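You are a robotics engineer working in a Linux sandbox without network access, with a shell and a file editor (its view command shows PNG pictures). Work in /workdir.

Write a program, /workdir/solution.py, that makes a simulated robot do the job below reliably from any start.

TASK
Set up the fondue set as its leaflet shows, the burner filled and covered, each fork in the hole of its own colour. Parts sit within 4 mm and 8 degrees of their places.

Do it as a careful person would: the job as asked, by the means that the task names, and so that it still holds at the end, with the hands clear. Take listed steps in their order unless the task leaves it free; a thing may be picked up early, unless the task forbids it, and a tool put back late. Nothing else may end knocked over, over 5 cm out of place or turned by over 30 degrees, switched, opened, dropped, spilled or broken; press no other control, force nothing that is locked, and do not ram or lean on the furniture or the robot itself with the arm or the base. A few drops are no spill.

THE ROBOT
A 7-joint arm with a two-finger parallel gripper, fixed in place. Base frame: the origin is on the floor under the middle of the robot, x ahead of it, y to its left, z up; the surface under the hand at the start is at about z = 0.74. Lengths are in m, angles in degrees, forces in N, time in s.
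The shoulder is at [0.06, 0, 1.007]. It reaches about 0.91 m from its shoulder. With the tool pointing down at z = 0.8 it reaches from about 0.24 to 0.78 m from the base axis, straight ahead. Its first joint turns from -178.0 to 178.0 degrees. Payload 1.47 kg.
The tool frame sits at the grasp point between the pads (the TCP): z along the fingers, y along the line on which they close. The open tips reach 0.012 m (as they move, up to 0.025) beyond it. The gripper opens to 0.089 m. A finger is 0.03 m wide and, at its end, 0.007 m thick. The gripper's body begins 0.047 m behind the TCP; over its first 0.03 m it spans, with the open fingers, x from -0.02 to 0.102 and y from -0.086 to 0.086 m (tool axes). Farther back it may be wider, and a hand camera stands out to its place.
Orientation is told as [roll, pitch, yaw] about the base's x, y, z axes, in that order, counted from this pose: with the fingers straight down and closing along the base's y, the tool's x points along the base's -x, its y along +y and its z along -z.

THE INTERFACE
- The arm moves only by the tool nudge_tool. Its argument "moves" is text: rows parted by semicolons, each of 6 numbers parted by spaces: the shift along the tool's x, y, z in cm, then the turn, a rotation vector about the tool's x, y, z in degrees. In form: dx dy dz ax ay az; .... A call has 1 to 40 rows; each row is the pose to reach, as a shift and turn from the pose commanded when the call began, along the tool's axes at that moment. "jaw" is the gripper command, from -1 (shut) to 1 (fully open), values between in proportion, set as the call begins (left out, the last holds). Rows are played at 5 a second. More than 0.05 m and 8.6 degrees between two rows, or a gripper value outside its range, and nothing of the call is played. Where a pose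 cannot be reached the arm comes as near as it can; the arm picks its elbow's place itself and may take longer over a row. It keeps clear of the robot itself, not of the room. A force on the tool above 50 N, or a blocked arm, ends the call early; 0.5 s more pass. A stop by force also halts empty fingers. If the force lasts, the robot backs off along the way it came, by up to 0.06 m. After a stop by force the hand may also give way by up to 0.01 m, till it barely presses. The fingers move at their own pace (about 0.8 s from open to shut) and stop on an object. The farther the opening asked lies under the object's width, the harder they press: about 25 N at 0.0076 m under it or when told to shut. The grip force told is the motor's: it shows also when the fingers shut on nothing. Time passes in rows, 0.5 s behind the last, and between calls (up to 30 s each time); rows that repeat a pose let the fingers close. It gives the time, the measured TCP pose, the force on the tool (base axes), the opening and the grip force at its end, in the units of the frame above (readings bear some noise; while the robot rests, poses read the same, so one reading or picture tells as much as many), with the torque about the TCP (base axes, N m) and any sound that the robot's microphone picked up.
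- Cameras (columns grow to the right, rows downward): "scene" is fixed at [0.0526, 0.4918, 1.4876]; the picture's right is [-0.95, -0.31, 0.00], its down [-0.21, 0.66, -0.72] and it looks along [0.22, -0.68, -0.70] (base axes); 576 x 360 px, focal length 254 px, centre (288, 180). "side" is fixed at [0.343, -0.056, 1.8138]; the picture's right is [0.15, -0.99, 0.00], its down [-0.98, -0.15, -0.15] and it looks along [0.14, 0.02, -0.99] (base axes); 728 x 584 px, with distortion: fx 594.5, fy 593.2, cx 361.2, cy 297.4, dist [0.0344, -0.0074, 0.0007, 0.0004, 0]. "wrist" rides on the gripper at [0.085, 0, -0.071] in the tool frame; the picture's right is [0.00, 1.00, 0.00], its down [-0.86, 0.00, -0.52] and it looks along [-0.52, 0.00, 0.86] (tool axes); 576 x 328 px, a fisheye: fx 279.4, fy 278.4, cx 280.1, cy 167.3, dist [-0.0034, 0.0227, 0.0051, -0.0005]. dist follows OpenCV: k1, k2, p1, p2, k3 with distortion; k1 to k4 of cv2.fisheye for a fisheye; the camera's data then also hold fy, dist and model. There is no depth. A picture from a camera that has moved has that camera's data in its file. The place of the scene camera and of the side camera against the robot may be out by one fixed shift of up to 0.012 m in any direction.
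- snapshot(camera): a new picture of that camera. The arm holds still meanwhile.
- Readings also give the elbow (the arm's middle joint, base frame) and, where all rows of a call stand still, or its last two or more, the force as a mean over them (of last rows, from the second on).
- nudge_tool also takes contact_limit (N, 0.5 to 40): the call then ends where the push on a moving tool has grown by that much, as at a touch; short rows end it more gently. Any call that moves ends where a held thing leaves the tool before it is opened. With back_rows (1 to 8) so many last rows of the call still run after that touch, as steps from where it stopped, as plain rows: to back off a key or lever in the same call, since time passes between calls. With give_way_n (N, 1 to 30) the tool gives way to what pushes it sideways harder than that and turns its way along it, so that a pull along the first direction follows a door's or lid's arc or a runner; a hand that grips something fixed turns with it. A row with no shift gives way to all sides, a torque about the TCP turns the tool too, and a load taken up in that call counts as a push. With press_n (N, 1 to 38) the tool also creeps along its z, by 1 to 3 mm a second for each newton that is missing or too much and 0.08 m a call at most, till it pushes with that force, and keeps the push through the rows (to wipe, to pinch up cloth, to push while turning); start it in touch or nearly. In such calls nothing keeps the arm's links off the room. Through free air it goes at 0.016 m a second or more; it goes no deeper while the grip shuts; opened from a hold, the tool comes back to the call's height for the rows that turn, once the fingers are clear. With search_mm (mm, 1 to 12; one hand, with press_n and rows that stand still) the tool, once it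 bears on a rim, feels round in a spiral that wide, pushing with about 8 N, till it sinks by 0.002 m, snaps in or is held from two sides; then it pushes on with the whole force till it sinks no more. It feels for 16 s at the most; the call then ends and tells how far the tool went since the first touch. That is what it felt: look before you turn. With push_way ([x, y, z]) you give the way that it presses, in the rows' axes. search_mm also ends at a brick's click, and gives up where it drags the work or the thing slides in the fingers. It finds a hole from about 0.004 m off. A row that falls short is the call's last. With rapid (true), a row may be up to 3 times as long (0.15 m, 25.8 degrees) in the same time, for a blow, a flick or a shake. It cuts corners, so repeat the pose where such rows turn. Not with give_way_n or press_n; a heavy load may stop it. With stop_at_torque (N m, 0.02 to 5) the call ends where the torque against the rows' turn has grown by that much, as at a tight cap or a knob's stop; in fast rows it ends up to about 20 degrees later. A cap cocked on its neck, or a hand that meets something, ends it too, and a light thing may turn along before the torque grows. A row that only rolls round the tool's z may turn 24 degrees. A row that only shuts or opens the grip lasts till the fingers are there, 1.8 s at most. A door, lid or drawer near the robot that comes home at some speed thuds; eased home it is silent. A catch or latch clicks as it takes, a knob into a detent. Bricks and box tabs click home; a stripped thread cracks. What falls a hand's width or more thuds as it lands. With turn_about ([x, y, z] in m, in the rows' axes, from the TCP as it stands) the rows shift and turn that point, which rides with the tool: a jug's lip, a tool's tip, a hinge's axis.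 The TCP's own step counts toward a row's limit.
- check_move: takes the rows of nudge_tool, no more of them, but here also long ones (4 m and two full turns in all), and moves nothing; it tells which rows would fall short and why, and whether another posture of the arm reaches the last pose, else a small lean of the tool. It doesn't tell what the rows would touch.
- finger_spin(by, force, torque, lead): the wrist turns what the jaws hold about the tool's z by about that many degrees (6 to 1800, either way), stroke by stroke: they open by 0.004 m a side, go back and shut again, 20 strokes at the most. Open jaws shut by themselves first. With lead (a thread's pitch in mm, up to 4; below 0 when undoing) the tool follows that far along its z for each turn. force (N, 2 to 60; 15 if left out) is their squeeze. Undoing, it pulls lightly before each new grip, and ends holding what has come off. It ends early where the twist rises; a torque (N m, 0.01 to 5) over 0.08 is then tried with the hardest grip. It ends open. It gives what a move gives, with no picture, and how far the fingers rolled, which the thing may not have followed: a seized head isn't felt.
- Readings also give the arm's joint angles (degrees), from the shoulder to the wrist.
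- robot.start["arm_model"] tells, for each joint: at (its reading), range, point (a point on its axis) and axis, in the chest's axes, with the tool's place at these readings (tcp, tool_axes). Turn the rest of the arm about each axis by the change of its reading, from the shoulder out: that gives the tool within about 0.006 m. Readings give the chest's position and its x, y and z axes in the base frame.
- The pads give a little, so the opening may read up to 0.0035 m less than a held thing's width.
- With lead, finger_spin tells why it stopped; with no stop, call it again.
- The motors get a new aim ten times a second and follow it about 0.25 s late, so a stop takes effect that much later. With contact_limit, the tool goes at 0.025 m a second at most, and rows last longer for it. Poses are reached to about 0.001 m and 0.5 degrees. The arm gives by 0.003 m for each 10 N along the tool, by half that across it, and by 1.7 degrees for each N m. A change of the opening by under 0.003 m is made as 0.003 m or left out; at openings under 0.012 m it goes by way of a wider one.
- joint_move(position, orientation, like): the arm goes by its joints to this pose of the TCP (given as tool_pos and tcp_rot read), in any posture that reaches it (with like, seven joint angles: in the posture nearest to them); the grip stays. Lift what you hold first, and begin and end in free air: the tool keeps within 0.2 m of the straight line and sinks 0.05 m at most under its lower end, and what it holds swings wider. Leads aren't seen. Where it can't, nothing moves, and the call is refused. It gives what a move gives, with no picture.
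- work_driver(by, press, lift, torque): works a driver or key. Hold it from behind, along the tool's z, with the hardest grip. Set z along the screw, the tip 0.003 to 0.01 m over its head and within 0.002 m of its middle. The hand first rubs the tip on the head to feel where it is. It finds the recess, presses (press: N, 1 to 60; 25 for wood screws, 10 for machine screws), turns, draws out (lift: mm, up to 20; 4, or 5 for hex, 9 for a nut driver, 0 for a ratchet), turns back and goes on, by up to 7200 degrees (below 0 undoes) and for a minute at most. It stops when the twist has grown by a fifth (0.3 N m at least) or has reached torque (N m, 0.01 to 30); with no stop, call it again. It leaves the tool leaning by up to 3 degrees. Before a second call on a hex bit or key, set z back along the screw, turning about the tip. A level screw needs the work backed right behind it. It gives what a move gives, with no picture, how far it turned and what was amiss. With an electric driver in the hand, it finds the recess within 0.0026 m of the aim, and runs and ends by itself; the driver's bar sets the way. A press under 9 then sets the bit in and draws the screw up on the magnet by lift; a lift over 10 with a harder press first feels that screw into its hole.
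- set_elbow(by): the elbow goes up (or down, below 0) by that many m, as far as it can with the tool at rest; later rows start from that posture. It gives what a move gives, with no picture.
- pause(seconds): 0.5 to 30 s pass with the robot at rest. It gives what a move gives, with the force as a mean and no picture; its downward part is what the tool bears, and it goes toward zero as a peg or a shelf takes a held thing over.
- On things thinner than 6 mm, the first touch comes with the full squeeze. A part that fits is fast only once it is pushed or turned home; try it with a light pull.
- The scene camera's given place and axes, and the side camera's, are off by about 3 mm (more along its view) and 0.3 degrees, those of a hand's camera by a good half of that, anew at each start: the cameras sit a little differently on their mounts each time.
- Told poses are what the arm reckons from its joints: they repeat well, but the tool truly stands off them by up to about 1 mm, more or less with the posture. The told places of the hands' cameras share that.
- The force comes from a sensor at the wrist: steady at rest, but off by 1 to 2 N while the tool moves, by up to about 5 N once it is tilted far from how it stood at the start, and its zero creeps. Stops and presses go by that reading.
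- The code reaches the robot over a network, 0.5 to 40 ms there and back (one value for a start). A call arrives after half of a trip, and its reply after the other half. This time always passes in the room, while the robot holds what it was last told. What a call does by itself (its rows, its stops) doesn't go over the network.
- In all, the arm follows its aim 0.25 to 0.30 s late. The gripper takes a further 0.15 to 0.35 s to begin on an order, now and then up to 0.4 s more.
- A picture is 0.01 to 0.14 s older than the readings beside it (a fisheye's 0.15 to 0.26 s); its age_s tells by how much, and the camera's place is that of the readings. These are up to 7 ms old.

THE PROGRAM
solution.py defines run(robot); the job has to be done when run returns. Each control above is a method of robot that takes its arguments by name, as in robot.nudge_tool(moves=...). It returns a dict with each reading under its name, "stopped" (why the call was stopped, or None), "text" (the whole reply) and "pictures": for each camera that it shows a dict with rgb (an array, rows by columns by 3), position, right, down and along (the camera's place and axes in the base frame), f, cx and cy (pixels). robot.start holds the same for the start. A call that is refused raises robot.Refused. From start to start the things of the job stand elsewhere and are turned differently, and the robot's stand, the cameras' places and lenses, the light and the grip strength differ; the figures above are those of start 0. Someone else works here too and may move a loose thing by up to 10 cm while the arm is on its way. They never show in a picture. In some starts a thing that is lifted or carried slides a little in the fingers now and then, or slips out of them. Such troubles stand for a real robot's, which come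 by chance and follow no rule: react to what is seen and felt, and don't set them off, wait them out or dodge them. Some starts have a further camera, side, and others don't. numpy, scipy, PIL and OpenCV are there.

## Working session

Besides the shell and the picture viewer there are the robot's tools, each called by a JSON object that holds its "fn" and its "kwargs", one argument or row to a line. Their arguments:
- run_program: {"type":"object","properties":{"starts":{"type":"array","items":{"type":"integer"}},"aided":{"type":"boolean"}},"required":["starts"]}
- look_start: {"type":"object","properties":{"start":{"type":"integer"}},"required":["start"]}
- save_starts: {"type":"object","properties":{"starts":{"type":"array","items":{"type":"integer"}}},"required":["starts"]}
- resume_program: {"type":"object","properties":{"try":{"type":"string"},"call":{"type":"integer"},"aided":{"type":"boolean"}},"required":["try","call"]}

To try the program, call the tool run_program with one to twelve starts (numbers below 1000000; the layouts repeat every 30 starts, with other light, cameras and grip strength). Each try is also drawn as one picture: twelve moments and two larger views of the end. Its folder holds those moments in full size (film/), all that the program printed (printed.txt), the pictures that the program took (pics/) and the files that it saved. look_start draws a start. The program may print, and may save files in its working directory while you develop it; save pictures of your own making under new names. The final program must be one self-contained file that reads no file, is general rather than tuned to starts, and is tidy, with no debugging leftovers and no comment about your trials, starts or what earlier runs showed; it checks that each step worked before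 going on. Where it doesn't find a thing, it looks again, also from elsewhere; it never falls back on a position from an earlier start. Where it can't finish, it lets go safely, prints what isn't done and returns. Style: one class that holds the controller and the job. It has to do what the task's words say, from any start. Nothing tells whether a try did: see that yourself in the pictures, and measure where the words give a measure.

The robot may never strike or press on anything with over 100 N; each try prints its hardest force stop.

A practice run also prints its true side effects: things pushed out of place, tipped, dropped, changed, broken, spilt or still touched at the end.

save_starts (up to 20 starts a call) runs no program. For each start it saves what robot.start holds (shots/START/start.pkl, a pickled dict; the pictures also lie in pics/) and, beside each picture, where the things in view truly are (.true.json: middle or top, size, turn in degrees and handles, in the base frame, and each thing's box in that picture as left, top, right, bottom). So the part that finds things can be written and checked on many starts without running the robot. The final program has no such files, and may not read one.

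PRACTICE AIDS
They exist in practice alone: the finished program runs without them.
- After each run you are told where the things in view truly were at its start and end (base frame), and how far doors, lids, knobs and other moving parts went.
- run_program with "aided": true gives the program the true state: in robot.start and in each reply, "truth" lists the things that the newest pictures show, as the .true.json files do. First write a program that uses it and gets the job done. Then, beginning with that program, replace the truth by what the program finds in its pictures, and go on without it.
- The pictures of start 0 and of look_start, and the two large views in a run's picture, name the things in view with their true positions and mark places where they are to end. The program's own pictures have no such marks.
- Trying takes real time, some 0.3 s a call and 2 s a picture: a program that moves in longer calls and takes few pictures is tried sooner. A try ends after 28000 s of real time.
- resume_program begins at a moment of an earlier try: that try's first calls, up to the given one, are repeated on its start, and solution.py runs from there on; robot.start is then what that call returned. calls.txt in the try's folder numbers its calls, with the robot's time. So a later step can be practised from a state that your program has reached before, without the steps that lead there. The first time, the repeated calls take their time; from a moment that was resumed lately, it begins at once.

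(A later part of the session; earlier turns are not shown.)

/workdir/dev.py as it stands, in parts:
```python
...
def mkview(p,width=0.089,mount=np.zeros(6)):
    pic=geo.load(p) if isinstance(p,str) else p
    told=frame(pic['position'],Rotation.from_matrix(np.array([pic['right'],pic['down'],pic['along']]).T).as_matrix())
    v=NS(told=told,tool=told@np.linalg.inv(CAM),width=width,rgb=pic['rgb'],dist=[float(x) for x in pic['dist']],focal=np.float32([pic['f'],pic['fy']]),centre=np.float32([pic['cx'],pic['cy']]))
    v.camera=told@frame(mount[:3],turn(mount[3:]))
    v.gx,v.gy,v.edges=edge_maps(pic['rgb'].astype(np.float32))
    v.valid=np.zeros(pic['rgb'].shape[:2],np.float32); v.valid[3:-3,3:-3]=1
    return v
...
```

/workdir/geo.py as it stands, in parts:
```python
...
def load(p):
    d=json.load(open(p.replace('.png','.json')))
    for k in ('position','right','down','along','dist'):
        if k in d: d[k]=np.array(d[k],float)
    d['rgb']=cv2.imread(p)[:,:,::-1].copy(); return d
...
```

```bash
cd /workdir && cat > src/0_head.py <<'E'
"""Sets up the fondue set as its leaflet shows, by sight with the wrist camera."""
from types import SimpleNamespace as Record

import cv2
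import numpy as np
from scipy.spatial.transform import Rotation
E
cat > src/a_geom.py <<'E'

# ---------------------------------------------------------------- geometry

UP = np.array([0.0, 0.0, 1.0])
DOWN = np.diag([-1.0, 1.0, -1.0])


def turn(vector):
    """Rotation matrix of a rotation vector in radians, or of a stack of them."""
    return Rotation.from_rotvec(vector).as_matrix()


def turn_vector(rotation):
    return Rotation.from_matrix(rotation).as_rotvec()


def spin(degrees, axis=UP):
    return turn(np.radians(degrees)[..., None] * np.array(axis))


def frame(position=(0, 0, 0), rotation=np.eye(3)):
    """A 4 x 4 pose, or a stack of them."""
    pose = np.zeros(np.broadcast_shapes(np.shape(position)[:-1], np.shape(rotation)[:-2]) + (4, 4))
    pose[..., :3, :3], pose[..., :3, 3], pose[..., 3, 3] = rotation, position, 1
    return pose


def raised(pose, height):
    return frame(np.multiply.outer(height, UP)) @ pose


def stepped(pose, step, pivot):
    """A pose shifted by step[:3] and turned by step[3:] about a pivot, all in its parent frame."""
    return frame(pivot + step[..., :3], turn(step[..., 3:])) @ frame(-pivot) @ pose


def carry(pose, points):
    """Points of a pose's frame, told in its parent frame."""
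    return points @ np.swapaxes(pose[..., :3, :3], -1, -2) + pose[..., None, :3, 3]


def inside(pose, points):
    """Points of the parent frame, told in the pose's frame."""
    return (points - pose[:3, 3]) @ pose[:3, :3]


def heading(pose):
    """The turn of a pose about the vertical, in degrees, apart from its lean."""
    return np.degrees(np.arctan2(pose[..., 1, 0] - pose[..., 0, 1], pose[..., 0, 0] + pose[..., 1, 1]))


def lean(pose):
    """Angle in degrees between a pose's z axis and the vertical."""
    return np.degrees(np.arccos(np.clip(pose[..., 2, 2], -1, 1)))


def wrap(degrees, period=360):
    return (degrees + period / 2) % period - period / 2


def polar(radius, degrees, z=0.0):
    a = np.radians(degrees)
    return np.stack(np.broadcast_arrays(radius * np.cos(a), radius * np.sin(a), z), -1)


def grid(*axes):
    return np.stack(np.meshgrid(*axes, indexing="ij"), -1).reshape(-1, len(axes))


def length(vectors):
    return np.sqrt((vectors * vectors).sum(-1))
E
cat > src/b_shapes.py <<'E'


# ---------------------------------------------------------------- the things

# Ranges of log(red / green), log(blue / green) and log(brightness against the board's wood).
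TINTS = {
    "wood": ((0.15, 0.30), (-0.48, -0.25), (-0.9, 0.4)),
    "iron": ((0.03, 0.22), (-0.28, -0.02), (-3.0, -0.55)),
    "black": ((-0.04, 0.14), (-0.15, 0.04), (-3.0, -0.8)),
    "steel": ((-0.05, 0.08), (-0.10, 0.05), (-0.9, 1.0)),
    "white": ((-0.03, 0.08), (-0.12, 0.01), (-0.15, 1.0)),
    "cream": ((0.03, 0.11), (-0.25, -0.11), (-0.8, 0.6)),
    "brass": ((0.05, 0.40), (-1.50, -0.62), (-1.2, 1.0)),
    "brown": ((0.36, 0.68), (-0.70, -0.35), (-1.6, -0.35)),
    "gel": ((-0.90, -0.20), (0.15, 0.42), (-0.6, 0.7)),
    "red": ((0.60, 2.00), (-0.60, 0.05), (-1.6, 0.7)),
    "yellow": ((0.05, 0.32), (-2.20, -0.70), (-1.0, 0.7)),
    "green": ((-1.50, -0.30), (-1.10, -0.25), (-1.6, 0.7)),
    "blue": ((-0.70, -0.08), (0.28, 1.00), (-1.6, 0.7)),
    "purple": ((0.18, 0.90), (0.28, 1.10), (-1.6, 0.7)),
}
COLOURS = ["red", "yellow", "green", "blue", "white", "purple"]

# Sizes of the things are in mm, from the middle of a thing's foot.
AXIS = np.zeros((1, 3))
SOCKETS = polar(70.1, np.arange(3) * 120)
HOLES = polar(39.2, np.arange(6) * 60 - 90)


def at(centres, *rows):
    return [(x, y, *row) for x, y, _ in centres for row in rows]


def hoop(radius, z, count=12):
    return polar(radius, (np.arange(count) + 0.5) * 360 / count, z)


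def rod(low, high, count=4):
    return np.outer(np.linspace(low, high, count), UP)


def circles(centres, *rows):
    """Edge points and their directions, for rows of (radius, z)."""
    edges = []
    for x, y, radius, z in at(centres, *rows):
        angles = np.linspace(0, 360, int(np.clip(3 * radius, 20, 100)), endpoint=False)
        edges += list(np.hstack([polar(radius, angles, z) + [x, y, 0], polar(1, angles + 90)]))
    return edges


def lines(*corners, count=10):
    """Edge points and their directions along a chain of corners."""
    corners = np.array(corners, float)
    return [np.r_[a + t * (b - a), (b - a) / length(b - a)]
            for a, b in zip(corners, corners[1:]) for t in np.linspace(0.12, 0.88, count)]


def make_shape(tubes=(), boxes=(), rims=(), edges=(), walls=(), paint=(), period=0):
    """The model of a thing, in m.

    Its solid is made of tubes (x, y, inner, outer, low, high) and boxes (two corners). Its outline is
    made of rims (edges seen from anywhere above), further edges and round walls (x, y, radius, low,
    high). Paint lists (tint, points that show it, points beside the thing that don't). Period is the
    turn after which it looks the same, 0 for a round thing.
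    """
    outline = np.reshape([*rims, *edges], (-1, 6)) / [1000, 1000, 1000, 1, 1, 1]
    spots = [(point, TINTS[tint], wanted) for tint, *sets in paint
             for points, wanted in zip(sets, (1, 0)) for point in points]
    shape = Record(tubes=np.reshape(tubes, (-1, 6)) / 1000, boxes=np.reshape(boxes, (-1, 2, 3)) / 1000,
                   walls=np.reshape(walls, (-1, 5)) / 1000, edges=outline, period=period,
                   rims=outline[:len(rims):len(rims) // 30 + 1],
                   spots=np.reshape([s[0] for s in spots], (-1, 3)) / 1000,
                   tints=np.float32([s[1] for s in spots]), wanted=np.float32([s[2] for s in spots]))
    shape.skin = skin(shape)
    shape.middle = UP * shape.skin[:, 2].max() / 2
    shape.radius = length(shape.skin - shape.middle).max()
    return shape


def skin(shape):
    """Points spread over a shape's outer faces."""
    points = [grid(*box.T) for box in shape.boxes]
    for x, y, _, outer, low, high in shape.tubes:
        count = int(np.clip(outer * 700, 8, 36))
        points += [hoop(outer, z, count) + [x, y, 0] for z in np.linspace(low, high, int((high - low) / 0.02) + 2)]
    return np.vstack(points)


def fork_shape(colour):
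    return make_shape(
        tubes=at(AXIS, (0, 3, 0, 65), (0, 7.15, 65, 131)),
        rims=circles(AXIS, (6.2, 130.5)), edges=circles(AXIS, (7.15, 109), (7.15, 66)),
        walls=at(AXIS, (7.15, 67, 129), (1.8, 22, 60)),
        paint=[(colour, np.vstack([rod(116, 128), hoop(4, 129, 4)]), hoop(15, 126, 4)), ("brown", rod(76, 100))])


PLATE = make_shape(
    tubes=at(AXIS, (0, 90.5, 0, 9.3), (26.2, 29.5, 9.3, 13.5)) + at(SOCKETS, (5.5, 11, 9.3, 21)),
    rims=circles(AXIS, (90.5, 9.3)) + circles(SOCKETS, (5.5, 21), (11, 21)),
    edges=circles(AXIS, (90.5, 0)) + circles(SOCKETS, (11, 9.3)),
    paint=[("iron", np.vstack([hoop(45, 9, 6), hoop(83, 9)]), hoop(100, 0))], period=120)
CUP = make_shape(
    tubes=at(AXIS, (22.5, 25, 0, 24.4), (0, 23, 0, 3.7)),
    rims=circles(AXIS, (24.4, 24.4), (22.5, 24.4)), edges=circles(AXIS, (22.5, 3.7), (25, 0)),
    walls=at(AXIS, (25, 1, 23.5)),
    paint=[("steel", np.vstack([hoop(9, 12, 6), hoop(17, 15, 6)]), hoop(36, 12, 6))])
GEL = make_shape(
    tubes=at(AXIS, (0, 20.5, 0, 30.3)),
    rims=circles(AXIS, (19.3, 30.5)), edges=circles(AXIS, (20.5, 25), (20.5, 4.9)), walls=at(AXIS, (20.5, 2, 29)),
    paint=[("gel", np.vstack([hoop(7, 30, 4), hoop(15, 30, 8)]), hoop(28, 30, 6))])
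COLLAR = make_shape(
    tubes=at(AXIS, (26, 28.5, 0, 25.3), (16.4, 28.5, 21, 25.3)),
    rims=circles(AXIS, (27.3, 25.5), (16.9, 25.5)), edges=circles(AXIS, (28.5, 0), (16.2, 22)),
    walls=at(AXIS, (28.5, 1, 24)),
    paint=[("brass", np.vstack([hoop(20, 24, 8), hoop(25, 22, 8)]), hoop(40, 12, 6))])
SNUFFER = make_shape(
    tubes=at(AXIS, (0, 15, 0, 4), (0, 22.1, 4, 7.5), (0, 7.6, 7.5, 24.4)),
    rims=circles(AXIS, (22.1, 7.5), (6.6, 24)), edges=circles(AXIS, (7.4, 8)), walls=at(AXIS, (7.6, 9, 22)),
    paint=[("black", np.vstack([rod(12, 22), hoop(4, 18, 4)])), ("steel", hoop(17.5, 7.5, 10))])
LEG = make_shape(
    tubes=at(AXIS, (0, 5, 0, 100.4), (0, 8.45, 11, 89.4)),
    rims=circles(AXIS, (8.45, 89.4)), edges=circles(AXIS, (8.45, 11), (5, 98.1), (5, 2.3)),
    walls=at(AXIS, (8.45, 11, 89.4), (5, 90, 98), (5, 2, 10)),
    paint=[("iron", np.vstack([rod(20, 96, 8), hoop(5, 84, 4)]), hoop(18, 88, 4))])
RING = make_shape(
    tubes=at(AXIS, (46.2, 61.5, 0, 11.6)) + at(SOCKETS, (6.7, 11.25, 0, 11.9)),
    rims=circles(AXIS, (47, 11.6), (61.3, 11.6)) + circles(SOCKETS, (6.7, 11.9), (11.25, 11.9)),
    edges=circles(AXIS, (47, 0), (61.3, 0)) + circles(SOCKETS, (11.25, 0)),
    paint=[("iron", np.vstack([hoop(54, 8), *(hoop(9, 9, 3) + socket for socket in SOCKETS)]),
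            np.vstack([hoop(34, 6, 6), hoop(74, 6, 6)]))], period=120)
POT = make_shape(
    tubes=at(AXIS, (0, 45, 0, 7.5), (0, 57, 7.5, 10.5), (53.3, 57.5, 7.5, 67.5)),
    boxes=[((-15, 56, 50), (15, 75, 57)), ((-15, -75, 50), (15, -56, 57))],
    rims=circles(AXIS, (56.3, 67.5)) + [edge for s in (1, -1) for edge in lines(
        (-14.8, 58 * s, 55), (-14.8, 75 * s, 55), (14.8, 75 * s, 55), (14.8, 58 * s, 55))],
    edges=circles(AXIS, (56.6, 7.9), (53.5, 10.3)), walls=at(AXIS, (57.5, 10, 64)),
    paint=[("cream", np.vstack([hoop(25, 66, 4), hoop(48, 66)]), hoop(66, 66, 6)),
           ("red", grid([-9, 9], [-68, 68], [54]))], period=180)
FORK_RING = make_shape(
    tubes=at(AXIS, (48, 52, 0, 7), (15.8, 60, 7, 9.3), (15.8, 18.8, 9.3, 27)) + at(HOLES, (5.2, 8.8, 9.3, 20.6)),
    rims=circles(AXIS, (60.1, 9.3), (15.8, 27), (19.2, 27)) + circles(HOLES, (8.8, 20.6)),
    edges=circles(AXIS, (15.8, 7.4)) + circles(HOLES, (5.2, 20.6)),
    paint=[(colour, hoop(7, 19.5, 3) + hole) for colour, hole in zip(COLOURS, HOLES)] + [("steel", hoop(54, 9, 6))],
    period=360)
LEAFLET = make_shape(
    boxes=[((-4, -212, 0), (40, 212, 300))],
    rims=lines((0, 210, 200), (0, 210, 0), (0, -210, 0), (0, -210, 200), count=20),
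    paint=[("white", grid([0], np.linspace(-203, 203, 8), [7]), grid([0], np.linspace(-150, 150, 4), [-14])),
           ("white", grid([0], [-203, 203], [50, 100, 150]), grid([0], [-222, 222], [30, 80]))], period=360)
BOARD = make_shape(boxes=[((-105, -365, -12), (205, 350, 0))])
RACK = make_shape(boxes=[((-45, -70, -4), (45, 70, 64))])
HOLDER = make_shape(boxes=[((-17, -72, -3), (17, 72, 12))])
TABLE = make_shape(boxes=[((-2000, -2000, -300), (2000, 2000, 0))])
E
python - <<'E'
s=open('/workdir/src/c_vision.py').read()
open('/workdir/src_c_old.py','w').write(s)
E
cp src/a_geom.py /tmp/a.py
cat > src/c_vision.py <<'E'


# ---------------------------------------------------------------- the hand

def finger_tip(width):
    """How far the finger tips stand beyond the TCP: the fingers swing on parallel links."""
    return np.sqrt(0.055 ** 2 - (width / 2 - 0.009) ** 2) - 0.0303


def finger_boxes(width):
    """Fingers and knuckles as boxes (low corner, high corner) in the tool frame."""
    side = np.array([[(-15, 0, -38), (15, 7, 0)], [(-9, 0, -38), (9, 14, -21)],
                     [(-16, 3, -69), (16, 21, -38)], [(-11, 3, -85), (11, 36, -50)]]) / 1000
    side = side + [0, width / 2, finger_tip(width)]
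    return np.sort(np.vstack([side, side * [1, -1, 1]]), axis=1)


# ---------------------------------------------------------------- pictures

def make_view(picture, tool, width, mount):
    """A wrist picture, made ready for fitting. Mount corrects the camera's told pose."""
    axes = Rotation.from_matrix(np.transpose([picture[k] for k in ("right", "down", "along")])).as_matrix()
    told = frame(picture["position"], axes)
    view = Record(told=told, camera=told @ mount, tool=tool, width=width, dist=[float(k) for k in picture["dist"]],
                  focal=np.float32([picture["f"], picture["fy"]]), centre=np.float32([picture["cx"], picture["cy"]]))
    smooth = cv2.GaussianBlur(np.float32(picture["rgb"]), (0, 0), 0.6)
    view.gx, view.gy = (cv2.Sobel(smooth, cv2.CV_32F, dx, 1 - dx) / 8 for dx in (1, 0))
    xx, yy, xy = ((a * b).sum(-1) for a, b in ((view.gx, view.gx), (view.gy, view.gy), (view.gx, view.gy)))
    faint = 2 * np.percentile(xx + yy, 40) + (0.3 + 0.02 * cv2.GaussianBlur(smooth.mean(-1), (0, 0), 2)) ** 2
    view.edges = np.float32(np.dstack([xx - yy, 2 * xy]) / (xx + yy + faint)[..., None])
    view.frame = np.pad(np.ones(np.subtract(xx.shape, 6), np.float32), 3)
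    free = view.frame.copy()
    for box in finger_boxes(width) + [[-0.001], [0.001]]:
        pixels = project(view, carry(tool, grid(*np.linspace(*box, 4).T)))
        cv2.fillConvexPoly(free, cv2.convexHull(np.int32(pixels)), 0)
    view.soft_edges = np.dstack([cv2.GaussianBlur(view.edges, (0, 0), 1.2), free])
    view.tints = np.dstack([tint_map(smooth), free])
    return view


def tint_map(rgb):
    """Each pixel's tint (see TINTS), balanced on the wood of the board."""
    log = np.log(rgb + 6)
    tints = np.dstack([log[..., 0] - log[..., 1], log[..., 2] - log[..., 1], log.max(-1)])
    wood = (abs(tints[..., 0] - 0.27) < 0.16) & (abs(tints[..., 1] + 0.45) < 0.2) & (tints[..., 2] > 4.5)
    level = np.median(tints[wood], 0) if wood.mean() > 0.03 else [0.24, -0.38, 5.15]
    return np.float32(tints - level + [0.21, -0.34, 0])


def project(view, points):
    """Fisheye pixels of base-frame points."""
    q = inside(view.camera.astype(points.dtype), points)
    r = np.sqrt(q[..., 0] ** 2 + q[..., 1] ** 2) + 1e-9
    a = np.minimum(np.arctan2(r, q[..., 2]), 1.6)
    s, (k1, k2, k3, k4) = a * a, view.dist
    scale = a * (1 + s * (k1 + s * (k2 + s * (k3 + s * k4)))) / r
    return q[..., :2] * scale[..., None] * view.focal + view.centre


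def sample(image, pixels, method=cv2.INTER_LINEAR):
    """Values of an image at any array of pixels; zero outside it."""
    flat = pixels.reshape(-1, 2).astype(np.float32)
    padded = np.pad(flat, ((0, 512 - len(flat) % 512), (0, 0))).reshape(-1, 512, 2)
    values = cv2.remap(image, padded, None, method)
    return values.reshape(-1, *image.shape[2:])[:len(flat)].reshape(pixels.shape[:-1] + image.shape[2:])


def behind_boxes(boxes, points, eye):
    """Which points are hidden from the eye by one of these boxes."""
    way = (eye - points + 1e-9)[:, None]
    a, b = (boxes[:, 0] - points[:, None]) / way, (boxes[:, 1] - points[:, None]) / way
    return (np.maximum(np.minimum(a, b).max(-1), 0) < np.minimum(np.maximum(a, b).min(-1), 1)).any(1)


def behind_shape(shape, pose, points, eye):
    """Which points are hidden from the eye by a thing."""
    points, eye = inside(pose, points), inside(pose, eye)
    x, y, inner, outer, low, high = (shape.tubes + [0, 0, 2e-4, -2e-4, 2e-4, -2e-4]).T
    way = eye - points + 1e-9
    a, b = (low - points[:, 2:]) / way[:, 2:], (high - points[:, 2:]) / way[:, 2:]
    first, last = np.maximum(np.minimum(a, b), 0), np.minimum(np.maximum(a, b), 1)
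    px, py, wx, wy = points[:, :1] - x, points[:, 1:2] - y, way[:, :1], way[:, 1:2]
    nearest = np.minimum(np.maximum(-(px * wx + py * wy) / (wx * wx + wy * wy), first), last)
    r0, r1, least = (np.hypot(px + t * wx, py + t * wy) for t in (first, last, nearest))
    hidden = (first < last) & (least < outer) & (np.maximum(r0, r1) > inner)
    return hidden.any(1) | behind_boxes(shape.boxes + [[0.004], [-0.004]] * (len(shape.rims) > 0), points, eye)


def in_sight(view, points, others):
    """Which points lie in the picture, hidden by neither the fingers nor other things."""
    eye = view.camera[:3, 3]
    seen = sample(view.frame, project(view, points)) > 0.99
    fingers = finger_boxes(view.width) + [[-0.0008], [0.0008]]
    seen &= ~behind_boxes(fingers, inside(view.tool, points), inside(view.tool, eye))
    for other in others:
        seen &= ~behind_shape(other.shape, other.pose, points, eye)
    return seen


def outline(view, shape, pose, others):
    """A thing's visible edge points (place and direction, in its own frame), and their share of its outline."""
    eye = inside(pose, view.camera[:3, 3])
    edges = [shape.edges]
    for x, y, radius, low, high in shape.walls:
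        far, z = np.hypot(eye[0] - x, eye[1] - y), np.arange(low + 0.001, high - 0.0005, 0.002)
        if far > 0.15 * abs(eye[2] - high) + radius:
            for side in (-1, 1):
                angle = np.degrees(np.arctan2(eye[1] - y, eye[0] - x) + side * np.arccos(radius / far))
                edges.append(np.hstack([polar(radius, angle, z) + [x, y, 0], np.tile(UP, (len(z), 1))]))
    edges = np.vstack(edges)
    edges = edges[~behind_shape(shape, np.eye(4), edges[:, :3], eye)]
    seen = in_sight(view, carry(pose, edges[:, :3]), others)
    return edges[seen], seen.sum() / max(len(seen), 1)


def edge_pixels(view, poses, edges):
    """Pixels of edge points and the edges' unit normals in the picture."""
    pixels = project(view, carry(poses, edges[:, :3]))
    along = project(view, carry(poses, edges[:, :3] + edges[:, 3:] * 0.001)) - pixels
    return pixels, along[..., ::-1] * np.float32([1, -1]) / (length(along)[..., None] + 1e-9)


def edge_support(values, normals):
    """Up to 1 where the picture has an edge that runs as predicted, down to -1 where one crosses."""
    x, y = normals[..., 0], normals[..., 1]
    return values[..., 0] * (x * x - y * y) + 2 * values[..., 1] * x * y


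def edge_offsets(view, pixels, normals, reach):
    """How far along each normal the nearest clear edge lies (pixels), and how clear it is."""
    steps = np.arange(-reach, reach + 0.1, 0.5)
    spots = pixels[:, None] + normals[:, None] * steps[:, None]
    slope = length(sample(view.gx, spots, cv2.INTER_CUBIC) * normals[:, None, :1]
                   + sample(view.gy, spots, cv2.INTER_CUBIC) * normals[:, None, 1:])
    before, middle, after = slope[:, :-2], slope[:, 1:-1], slope[:, 2:]
    peaks = np.sqrt(middle) * ((middle >= before) & (middle > after)) * np.exp(-(steps[1:-1] / reach) ** 2)
    best = np.arange(len(pixels)), peaks.argmax(1)
    bend = np.minimum(before[best] - 2 * middle[best] + after[best], -1e-6)
    offsets = steps[1:-1][best[1]] + 0.25 * np.clip((before[best] - after[best]) / bend, -1, 1)
    clear = edge_support(sample(view.edges, pixels + normals * offsets[:, None]), normals)
    return offsets, np.clip(clear, 0, 1) * (peaks[best] > 0)


def paint_match(view, shape, poses):
    """For each painted spot: how well the picture agrees (0 to 1), and whether it is free of the fingers."""
    values = sample(view.tints, project(view, carry(poses, shape.spots.astype(poses.dtype))))
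    excess = np.maximum(shape.tints[..., 0] - values[..., :3], values[..., :3] - shape.tints[..., 1])
    match = np.exp(-np.maximum(excess, 0) ** 2 @ np.float32([0.05, 0.06, 0.2]) ** -2)
    return 1 - abs(match - shape.wanted), values[..., 3] * (0.5 + 0.5 * shape.wanted)


def nearness(view, poses):
    """How much a view counts for things at these poses."""
    return np.minimum(0.3 / length(poses[..., :3, 3] - view.camera[:3, 3]), 1.3) ** 3


def rate(shape, poses, views, with_rims=True):
    """A quick score for each of many poses, from paint and rims."""
    poses, rims = np.float32(poses), np.float32(shape.rims)
    total, weight = np.zeros(len(poses)), np.zeros(len(poses))
    for view in views:
        live = np.flatnonzero((weight < 1) | (total > 0.3 * weight))
        live = live[sample(view.frame, project(view, poses[live, :3, 3])) > 0.5] if len(poses) > 5000 else live
        for some in np.array_split(live, len(live) // 4000 + 1):
            match, free = paint_match(view, shape, poses[some])
            score = (match * free).sum(1) / (free.sum(1) + 1)
            if with_rims:
                pixels, normals = edge_pixels(view, poses[some], rims)
                values = sample(view.soft_edges, pixels)
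                score *= 0.5 + (edge_support(values, normals) * values[..., 2]).sum(1) / (values[..., 2].sum(1) + 3)
            share = nearness(view, poses[some]) * free.mean(1) ** 2
            total[some] += score * share
            weight[some] += share
    return total / (weight + 0.15)


def quality(shape, pose, views, others):
    """How well the views bear out a pose (0 to 1), and how many good views that rests on."""
    total = weight = 0
    for view in views:
        edges, share = outline(view, shape, pose, others)
        if share > 0.15:
            offsets, clear = edge_offsets(view, *edge_pixels(view, pose, edges), 2.5)
            match = paint_match(view, shape, pose)[0]
            seen = in_sight(view, carry(pose, shape.spots), others) * (0.25 + 0.75 * shape.wanted)
            paint = (match @ seen + 0.5) / (seen.sum() + 1)
            share *= nearness(view, pose)
            total += share * paint * np.mean(clear * np.exp(-(offsets / 1.5) ** 2))
            weight += share
    return total / (weight + 1e-9), weight


def adjust(shape, views, model, spread, reaches, others=()):
    """The values, expected within their spread, for which model(values, view) puts a thing's outline on the edges."""
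    x = np.zeros(len(spread))
    probes = np.vstack([x, 1e-3 * np.eye(len(x))])
    for reach in reaches:
        stiffness, pull = np.eye(len(x)), -x
        for view in views:
            poses = model((x + probes) * spread, view)
            edges, share = outline(view, shape, poses[0], others)
            if share > 0.1:
                pixels, normals = edge_pixels(view, poses[0], edges)
                offsets, clear = edge_offsets(view, pixels, normals, reach)
                slopes = ((project(view, carry(poses[1:], edges[:, :3])) - pixels) * normals).sum(-1) * 1e3
                weighted = slopes * clear ** 2 / (1 + (offsets / (0.3 * reach)) ** 2) * 150 / (len(edges) + 150)
                stiffness, pull = stiffness + weighted @ slopes.T, pull + weighted @ offsets
        x = x + np.linalg.solve(stiffness, pull)
    return x * spread


def fit(shape, pose, views, others, shift=0.003, rise=0.0, tilt=0.0, reaches=(4, 3, 3, 2.5, 2, 2)):
    """A thing's pose refined on the views' edges, free to shift, rise (m) and tilt (radians) by about so much."""
    pivot = carry(pose, shape.middle)[0]
    spread = np.array([shift, shift, rise, tilt, tilt, shift / shape.radius if shape.period or lean(pose) > 45 else 0])
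    return stepped(pose, adjust(shape, views, lambda x, _: stepped(pose, x, pivot), spread, reaches, others), pivot)


def distinct(poses, scores, count, apart):
    """Indices of the best poses that lie apart from each other."""
    scores, chosen = scores.copy(), []
    while len(chosen) < count and scores.max() > 0.1:
        chosen.append(scores.argmax())
        scores[length(poses[:, :3, 3] - poses[chosen[-1], :3, 3]) < apart] = 0
    return chosen


def wander(shape, pose, views, freedom):
    """The best rated pose near a first guess, by a narrowing random search along the free ones of six ways."""
    random, poses = np.random.default_rng(0), pose[None]
    for size in (0.007, 0.005, 0.004, 0.003, 0.002, 0.0012):
        parents = poses[np.arange(1200) % len(poses)]
        steps = random.normal(size=(1200, 6)) * size * np.repeat([1, 1.3 / shape.radius], 3) * freedom
        poses = np.vstack([poses, stepped(parents, steps, carry(parents, shape.middle)[:, 0])])
        poses = poses[np.argsort(-rate(shape, poses, views))[:25]]
    return poses[0]
E
cat > lib.py <<'E'
import glob as _g, json, pickle, os, sys, time
for _f in sorted(_g.glob('/workdir/src/*.py')): exec(compile(open(_f).read(),_f,'exec'))
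import glob, geo
np.set_printoptions(precision=4,suppress=True,linewidth=170)
CAM=frame([0.085,0,-0.071],Rotation.from_matrix(np.array([[0,1,0],[-0.8554,0,-0.5180],[-0.5180,0,0.8554]]).T).as_matrix())
def load_view(p,width=0.089,mount=np.eye(4)):
    pic=geo.load(p)
    told=frame(pic['position'],Rotation.from_matrix(np.array([pic['right'],pic['down'],pic['along']]).T).as_matrix())
    v=make_view(pic,told@np.linalg.inv(CAM),width,mount); v.rgb=pic['rgb']; v.name=os.path.basename(p)[:3]; return v
def truth(s):
    T={}
    for f in glob.glob(f'/workdir/shots/{s%30}/pics/*.true.json'):
        for t in json.load(open(f))['things']:
            n=t['name']
            if n=='iron leg': n+='%.2f'%t['centre'][1]
            T.setdefault(n,t)
    return T
def overlay(v,items,k=2,gain=1.2,box=None,others=(),spots=False,skin=False):
    im=cv2.resize((255*(v.rgb[:,:,::-1]/255.)**(1/gain)).astype(np.uint8),None,fx=k,fy=k,interpolation=cv2.INTER_CUBIC)
    al=[]
    def dot(uv,c,r=14):
        for u in uv: cv2.circle(im,tuple(int(x) for x in ((u+0.5)*k-0.5)*16),r,c,-1,cv2.LINE_AA,4)
    for sh,pose in items:
        if not len(sh.edges) or skin:
            for b in sh.boxes:
                c=grid(*b.T)
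                for i in range(8):
                    for j in range(i):
                        if bin(i^j).count('1')==1: dot(project(v,carry(pose,np.linspace(c[i],c[j],40))),(255,0,255),10)
            if not len(sh.edges): continue
        P,_=outline(v,sh,pose,others)
        al.append(project(v,carry(pose,sh.skin)))
        if len(P): dot(project(v,carry(pose,P[:,:3])),(0,255,0))
        if spots: dot(project(v,carry(pose,sh.spots)),(0,0,255),20)
    if box and al:
        uv=np.vstack(al)*k; c=(uv.min(0)+uv.max(0))/2; h=max((uv.max(0)-uv.min(0)).max()/2*1.2,30*k); s=box/2/h
        im=cv2.warpAffine(im,np.array([[s,0,box/2-s*c[0]],[0,s,box/2-s*c[1]]]),(box,box),flags=cv2.INTER_AREA)
    elif box: im=cv2.resize(im,(box,box))
    return im
def sheet(ims,cols,out='/workdir/v/m.png'):
    ims=list(ims)
    while len(ims)%cols: ims.append(np.zeros_like(ims[0]))
    cv2.imwrite(out,np.vstack([np.hstack(ims[i:i+cols]) for i in range(0,len(ims),cols)]))
E
cat > t_cal.py <<'E'
from lib import *
out={}
for s in (1,5,9,13,15,17,18,21,22,25):
    t0=time.time()
    V=[load_view(f) for f in sorted(glob.glob(f'runs/011_start{s}/pics/*wrist.png'))[1:]]
    y0=truth(s)['red fondue fork']['centre'][1]+0.18
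    P=grid(np.arange(0.35,0.85,0.008),np.arange(-0.5,0.6,0.008),[0.752]); poses=frame(P[:,None],spin(np.arange(-60,60,15.))).reshape(-1,4,4)
    sc=rate(PLATE,poses,V[:1],False); keep=np.argsort(-sc)[:500]; poses=poses[keep]; sc=rate(PLATE,poses,V[:1]); p=wander(PLATE,poses[sc.argmax()],V[:1],[1,1,0,0,0,1])
    p=fit(PLATE,p,V[:1],()); q0=quality(PLATE,p,V[:1],())
    a=(p[:2,3]-[0.55,y0])*1000,heading(p)
    def model(x,view): return view.camera@np.linalg.inv(view.told@stepped(np.eye(4),x[...,6:],np.zeros(3)))@stepped(p,x[...,:6],p[:3,3])
    use=[V[i] for i in (0,1,2,5,6,7,8,3,4)]
    for zs in (0.0,0.003):
        x=adjust(PLATE,use,model,np.array([.004,.004,zs,0,0,.02]+[.002]*3+[.004]*3),(8,8,6,6,5,4,4,3,3,2.5,2,2))
        M=stepped(np.eye(4),x[6:],np.zeros(3)); pp=stepped(p,x[:6],p[:3,3])
        for v in V: v.camera=v.told@M
        res=[(fit(PLATE,pp,[v],())[:2,3]-pp[:2,3])*1000 for v in use]
        print(s,'z',zs,(pp[:3,3]-[0.55,y0,.752]).round(4)*1000,'%.2f'%heading(pp),(x[6:]*1000).round(1),'q %.2f'%quality(PLATE,pp,use,())[0],'res',length(np.array(res)).round(1),'%.1fs'%(time.time()-t0))
        if zs==0: out[s]=(M,pp)
        for v in V: v.camera=v.told
    print('   first',a,q0)
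pickle.dump(out,open('cal011.pkl','wb'))
E
python t_cal.py
```

```text
1 z 0.0 [-0.1  0.2  0. ] -0.07 [ 1.2  0.8  0.  -0.7  0.8  0.4] q 0.68 res [0.5 0.1 0.2 0.6 0.3 0.9 0.1 1.1 0.4] 0.8s
1 z 0.003 [-0.2  0.2  0.7] -0.06 [ 1.2  1.2 -0.5 -0.7  0.7  0.4] q 0.68 res [0.4 0.2 0.2 0.6 0.4 0.9 0.1 1.1 0.4] 1.1s
   first (array([1.372 , 2.1612]), np.float64(0.10138715923171084)) (np.float64(0.6508445364402362), np.float64(0.28395816124736134))
5 z 0.0 [-0.4  0.3  0. ] -0.01 [-0.5 -1.6  2.7 -1.   1.2 -1. ] q 0.67 res [0.7 0.5 0.7 0.2 0.2 1.1 0.9 0.8 0.2] 0.8s
5 z 0.003 [-0.6  0.3  1.7] 0.01 [-0.4 -0.7  1.6 -0.6  1.1 -1.3] q 0.67 res [0.6 0.5 0.5 0.  0.6 1.2 0.6 0.8 0. ] 1.1s
   first (array([-0.9933,  0.7286]), np.float64(0.08699497761645676)) (np.float64(0.5502801025091201), np.float64(0.29241289890551897))
9 z 0.0 [-0.4 -0.2  0. ] -0.07 [ 1.   0.2  2.5 -2.8  0.8 -2.8] q 0.73 res [0.2 0.3 0.5 0.4 0.1 0.7 0.2 0.8 0.3] 0.8s
9 z 0.003 [-0.6 -0.3  1.2] -0.06 [ 1.2  0.8  1.6 -2.6  0.2 -2.7] q 0.74 res [0.1 0.2 0.4 0.4 0.3 0.7 0.2 0.8 0.3] 1.0s
   first (array([1.7462, 2.023 ]), np.float64(-0.14612956820678774)) (np.float64(0.6955933561265918), np.float64(0.2416005602703038))
13 z 0.0 [ 0.4 -0.3  0. ] -0.03 [-0.2  0.4  1.7 -0.8  0.3  0.8] q 0.70 res [0.6 0.1 0.5 0.5 0.2 1.2 0.4 0.8 0.2] 0.8s
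13 z 0.003 [ 0.4 -0.3  0.8] -0.02 [-0.2  0.8  1.1 -0.7  0.3  0.7] q 0.70 res [0.6 0.1 0.4 0.5 0.3 1.3 0.3 0.8 0.2] 1.0s
   first (array([1.3913, 0.0252]), np.float64(0.062285673501358156)) (np.float64(0.6163537257145326), np.float64(0.29120470164079393))
15 z 0.0 [-0.3  0.5  0. ] 0.04 [-0.7  1.5 -2.3 -0.8 -1.8  0.6] q 0.68 res [0.4 0.2 0.2 0.6 0.2 0.9 0.4 0.9 0.1] 0.8s
15 z 0.003 [-0.3  0.5  0. ] 0.04 [-0.7  1.6 -2.4 -0.8 -1.8  0.6] q 0.67 res [0.4 0.2 0.3 0.6 0.2 0.9 0.4 0.9 0.1] 1.0s
   first (array([ 1.8953, -1.412 ]), np.float64(0.5895559780436133)) (np.float64(0.6429025453645283), np.float64(0.2837146549599015))
17 z 0.0 [-0.1 -0.3  0. ] -0.01 [ 0.5 -1.2  1.6  0.6 -0.4 -3.6] q 0.73 res [0.7 0.  0.3 0.5 0.2 0.9 0.2 0.6 0.1] 0.8s
17 z 0.003 [-0.1 -0.3  0.4] -0.02 [ 0.6 -1.   1.3  0.5 -0.5 -3.6] q 0.73 res [0.8 0.1 0.4 0.5 0.3 0.9 0.2 0.6 0.1] 1.0s
   first (array([-2.0796,  0.305 ]), np.float64(0.16387274112634762)) (np.float64(0.6227602286017752), np.float64(0.29029064448723174))
18 z 0.0 [-0.1 -0.1  0. ] 0.00 [ 0.3  1.2  1.  -2.4 -1.7  0.9] q 0.72 res [0.2 0.1 0.4 0.4 0.4 1.  0.2 1.  0.1] 0.8s
18 z 0.003 [-0.1 -0.1 -0.2] 0.00 [ 0.3  1.1  1.2 -2.5 -1.7  0.8] q 0.72 res [0.3 0.1 0.3 0.4 0.4 1.  0.2 1.  0.1] 1.0s
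   first (array([ 2.3733, -0.2167]), np.float64(0.25826123819871505)) (np.float64(0.7028215520194849), np.float64(0.2425835476425371))
21 z 0.0 [-0.6 -0.3  0. ] -0.10 [ 0.6 -0.3 -0.4 -1.9  1.8  1. ] q 0.71 res [0.7 0.3 0.4 0.5 0.6 0.6 0.4 0.7 0.2] 0.8s
21 z 0.003 [-0.6 -0.3 -0.1] -0.10 [ 0.6 -0.3 -0.3 -1.9  1.9  1. ] q 0.71 res [0.7 0.3 0.4 0.5 0.6 0.6 0.4 0.7 0.2] 1.0s
   first (array([-0.0268,  1.8479]), np.float64(0.07668077413218904)) (np.float64(0.6808315473195308), np.float64(0.2910070737008052))
22 z 0.0 [1.1 0.1 0. ] 0.04 [0.4 1.5 5.6 0.2 1.7 3.3] q 0.70 res [0.8 0.7 0.4 0.2 0.2 0.7 0.6 0.8 0.2] 0.8s
22 z 0.003 [0.9 0.1 2.2] 0.05 [0.6 2.5 4.2 0.  1.1 3.1] q 0.72 res [0.6 0.4 0.4 0.4 0.4 0.8 0.8 0.9 0.5] 1.0s
   first (array([ 3.7011, -0.105 ]), np.float64(0.04557767533963258)) (np.float64(0.5490187605125465), np.float64(0.29228265921292457))
25 z 0.0 [0.6 0.3 0. ] 0.03 [ 0.3 -0.3  1.8 -3.8  2.2 -1.4] q 0.65 res [0.4 0.5 0.7 0.6 0.4 2.1 0.4 0.3 1.2] 0.8s
25 z 0.003 [0.5 0.3 0.2] 0.03 [ 0.2 -0.2  1.7 -3.7  2.3 -1.5] q 0.65 res [0.4 0.5 0.8 0.6 0.4 2.1 0.5 0.3 1.2] 1.0s
   first (array([1.3771, 1.0202]), np.float64(-0.06808398039555538)) (np.float64(0.6422013136616401), np.float64(0.2592987855650362))
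```

```bash
cd /workdir && sed -i 's/90\.5/91/g' src/b_shapes.py && python t_cal.py | grep "z 0.003" | cut -c1-110 && cat >> src/c_vision.py <<'E'


def settle(shape, pose, views, others):
    """The best fit near a guess and its quality: resting as guessed, or leaning if that fits clearly better."""
    level = fit(shape, wander(shape, pose, views, [1, 1, 0, 0, 0, 1]), views, others)
    loose = fit(shape, wander(shape, pose, views, [1] * 6), views, others, rise=0.003, tilt=0.1)
    marks = [quality(shape, candidate, views, others) for candidate in (level, loose)]
    marks = [mark * weight / (weight + 0.1) for mark, weight in marks]
    differs = length(carry(loose, shape.middle) - carry(level, shape.middle))[0] > 0.002 or abs(lean(loose) - lean(level)) > 4
    return (loose, marks[1]) if differs and marks[1] > 1.08 * marks[0] else (level, marks[0])


def search(shape, rests, views, centre, span, others, count=3):
    """The likeliest poses of a thing within a span of a centre, with their qualities, best first."""
    step = np.clip(shape.radius / 9, 0.003, 0.007)
    spots = grid(*(np.arange(c - s, c + s, step) for c, s in zip(centre, span)), [0])
    poses = (frame(spots[:, None]) @ rests).reshape(-1, 4, 4)
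    scores = rate(shape, poses, views, with_rims=False)
    poses = poses[scores >= 0.7 * scores.max()]
    guesses = distinct(poses, rate(shape, poses, views), count, min(shape.radius, 0.025))
    return sorted((settle(shape, poses[i], views, others) for i in guesses), key=lambda found: -found[1])
E
cat > t_find.py <<'E'
from lib import *
cal=pickle.load(open('cal011.pkl','rb'))
SH={'burner cup':CUP,'fuel gel insert':GEL,'brass burner collar':COLLAR,'snuffer':SNUFFER,'iron pot ring':RING,'fondue pot':POT,'fork ring':FORK_RING}
ims=[]
names=sys.argv[1].split(',') if len(sys.argv)>1 else list(SH)
for n in names:
  n=[k for k in SH if n in k][0]
  for s in cal:
    M,pp=cal[s]; T=truth(s); t=T[n]; sh=SH[n]
    V=[load_view(f,mount=M) for f in sorted(glob.glob(f'runs/011_start{s}/pics/*wrist.png'))[1:]]
    rack=Record(shape=RACK,pose=frame([.705,pp[1,3]-.18,.756]))
    t0=time.time()
    rests=frame([0,0,pp[2,3]],spin(np.arange(0,sh.period or 1,15.)))
    F=search(sh,rests,V,pp[:2,3]+[0.05,0],(0.28,0.48),[rack])
    p,q=F[0]; c=carry(p,sh.middle)[0]
    e=(c-t['centre'])*1000
    if n=='iron pot ring': e[0]+=10
    print('%-8s %2d'%(n[-8:],s),'err',e.round(1),'tilt %.0f/%d'%(lean(p),t['tilt']),'yaw %.1f'%(wrap(heading(p)-t['yaw']-90,sh.period) if sh.period else 0),'q',' '.join('%.2f@%d'%(q,1000*length(pose[:3,3]-p[:3,3])) for pose,q in F),'%.1fs'%(time.time()-t0),flush=True)
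E
(python t_find.py cup,gel,collar,snuff > /tmp/o1.txt &  python t_find.py 'pot ring,fondue,fork ring' > /tmp/o2.txt; wait); cat /tmp/o1.txt /tmp/o2.txt
```

```text
1 z 0.003 [-0.1  0.2  0.3] 0.01 [ 1.2  1.2 -0.7 -0.   1.   0.1] q 0.70 res [0.5 0.1 0.2 0.5 0.3 0.6 0.1 1.1 0.
5 z 0.003 [-0.5  0.3  1.2] 0.09 [-0.5 -0.8  1.4 -0.3  1.4 -1.2] q 0.69 res [0.7 0.4 0.5 0.  0.5 0.7 0.8 0.7 0.
9 z 0.003 [-0.5 -0.2  1. ] 0.00 [ 1.   0.9  1.3 -2.   0.7 -2.9] q 0.75 res [0.2 0.2 0.3 0.2 0.2 0.4 0.2 0.8 0.
13 z 0.003 [ 0.4 -0.3  0.4] 0.03 [-0.3  0.8  0.9 -0.2  0.6  0.5] q 0.72 res [0.6 0.2 0.3 0.4 0.2 0.9 0.5 0.4 0
15 z 0.003 [-0.2  0.5 -0.3] 0.09 [-0.7  1.6 -2.6 -0.2 -1.9  0.4] q 0.69 res [0.5 0.2 0.2 0.4 0.1 0.5 0.6 1.2 0
17 z 0.003 [-0.1 -0.3 -0. ] 0.03 [ 0.4 -0.9  1.3  1.4  0.1 -3.8] q 0.75 res [0.8 0.1 0.3 0.4 0.2 0.6 0.3 0.3 0
18 z 0.003 [-0.  -0.  -0.6] 0.06 [ 0.2  1.2  1.  -1.7 -1.2  0.5] q 0.73 res [0.4 0.1 0.3 0.3 0.3 0.6 0.3 1.2 0
21 z 0.003 [-0.5 -0.2 -0.5] -0.03 [ 0.4 -0.2 -0.5 -1.1  2.3  0.7] q 0.73 res [0.6 0.2 0.3 0.3 0.4 0.3 0.4 0.4 
22 z 0.003 [0.9 0.2 1.9] 0.08 [0.4 2.6 4.1 0.2 1.5 3. ] q 0.74 res [0.7 0.4 0.3 0.3 0.3 0.5 0.8 0.7 0.9] 1.0s
25 z 0.003 [ 0.6  0.1 -0.5] 0.06 [ 0.3 -0.2  1.7 -2.9  2.1 -1.3] q 0.68 res [0.2 0.4 0.6 0.6 0.3 1.4 0.8 0.1 0Traceback (most recent call last):
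  File "/workdir/t_find.py", line 14, in <module>
    F=search(sh,rests,V,pp[:2,3]+[0.05,0],(0.28,0.48),[rack])
  File "/workdir/src/c_vision.py", line 257, in search
    return sorted((settle(shape, poses[i], views, others) for i in guesses), key=lambda found: -found[1])
  File "/workdir/src/c_vision.py", line 257, in <genexpr>
    return sorted((settle(shape, poses[i], views, others) for i in guesses), key=lambda found: -found[1])
                   ~~~~~~^^^^^^^^^^^^^^^^^^^^^^^^^^^^^^^^
  File "/workdir/src/c_vision.py", line 241, in settle
    level = fit(shape, wander(shape, pose, views, [1, 1, 0, 0, 0, 1]), views, others)
  File "/workdir/src/c_vision.py", line 216, in fit
    return stepped(pose, adjust(shape, views, lambda x, _: stepped(pose, x, pivot), spread, reaches, others), pivot)
                         ~~~~~~^^^^^^^^^^^^^^^^^^^^^^^^^^^^^^^^^^^^^^^^^^^^^^^^^^^^^^^^^^^^^^^^^^^^^^^^^^^^^
  File "/workdir/src/c_vision.py", line 201, in adjust
    edges, share = outline(view, shape, poses[0], others)
                   ~~~~~~~^^^^^^^^^^^^^^^^^^^^^^^^^^^^^^^
  File "/workdir/src/c_vision.py", line 112, in outline
    seen = in_sight(view, carry(pose, edges[:, :3]), others)
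  File "/workdir/src/c_vision.py", line 96, in in_sight
    seen &= ~behind_shape(other.shape, other.pose, points, eye)
             ~~~~~~~~~~~~^^^^^^^^^^^^^^^^^^^^^^^^^^^^^^^^^^^^^^
  File "/workdir/src/c_vision.py", line 86, in behind_shape
    return hidden.any(1) | behind_boxes(shape.boxes + [[0.004], [-0.004]] * (len(shape.rims) > 0), points, eye)
                                        ~~~~~~~~~~~~^~~~~~~~~~~~~~~~~~~~~~~~~~~~~~~~~~~~~~~~~~~~~
ValueError: operands could not be broadcast together with shapes (1,2,3) (0,) 
Traceback (most recent call last):
  File "/workdir/t_find.py", line 14, in <module>
    F=search(sh,rests,V,pp[:2,3]+[0.05,0],(0.28,0.48),[rack])
  File "/workdir/src/c_vision.py", line 257, in search
    return sorted((settle(shape, poses[i], views, others) for i in guesses), key=lambda found: -found[1])
  File "/workdir/src/c_vision.py", line 257, in <genexpr>
    return sorted((settle(shape, poses[i], views, others) for i in guesses), key=lambda found: -found[1])
                   ~~~~~~^^^^^^^^^^^^^^^^^^^^^^^^^^^^^^^^
  File "/workdir/src/c_vision.py", line 241, in settle
    level = fit(shape, wander(shape, pose, views, [1, 1, 0, 0, 0, 1]), views, others)
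  File "/workdir/src/c_vision.py", line 216, in fit
    return stepped(pose, adjust(shape, views, lambda x, _: stepped(pose, x, pivot), spread, reaches, others), pivot)
                         ~~~~~~^^^^^^^^^^^^^^^^^^^^^^^^^^^^^^^^^^^^^^^^^^^^^^^^^^^^^^^^^^^^^^^^^^^^^^^^^^^^^
  File "/workdir/src/c_vision.py", line 201, in adjust
    edges, share = outline(view, shape, poses[0], others)
                   ~~~~~~~^^^^^^^^^^^^^^^^^^^^^^^^^^^^^^^
  File "/workdir/src/c_vision.py", line 112, in outline
    seen = in_sight(view, carry(pose, edges[:, :3]), others)
  File "/workdir/src/c_vision.py", line 96, in in_sight
    seen &= ~behind_shape(other.shape, other.pose, points, eye)
             ~~~~~~~~~~~~^^^^^^^^^^^^^^^^^^^^^^^^^^^^^^^^^^^^^^
  File "/workdir/src/c_vision.py", line 86, in behind_shape
    return hidden.any(1) | behind_boxes(shape.boxes + [[0.004], [-0.004]] * (len(shape.rims) > 0), points, eye)
                                        ~~~~~~~~~~~~^~~~~~~~~~~~~~~~~~~~~~~~~~~~~~~~~~~~~~~~~~~~~
ValueError: operands could not be broadcast together with shapes (1,2,3) (0,) 
```

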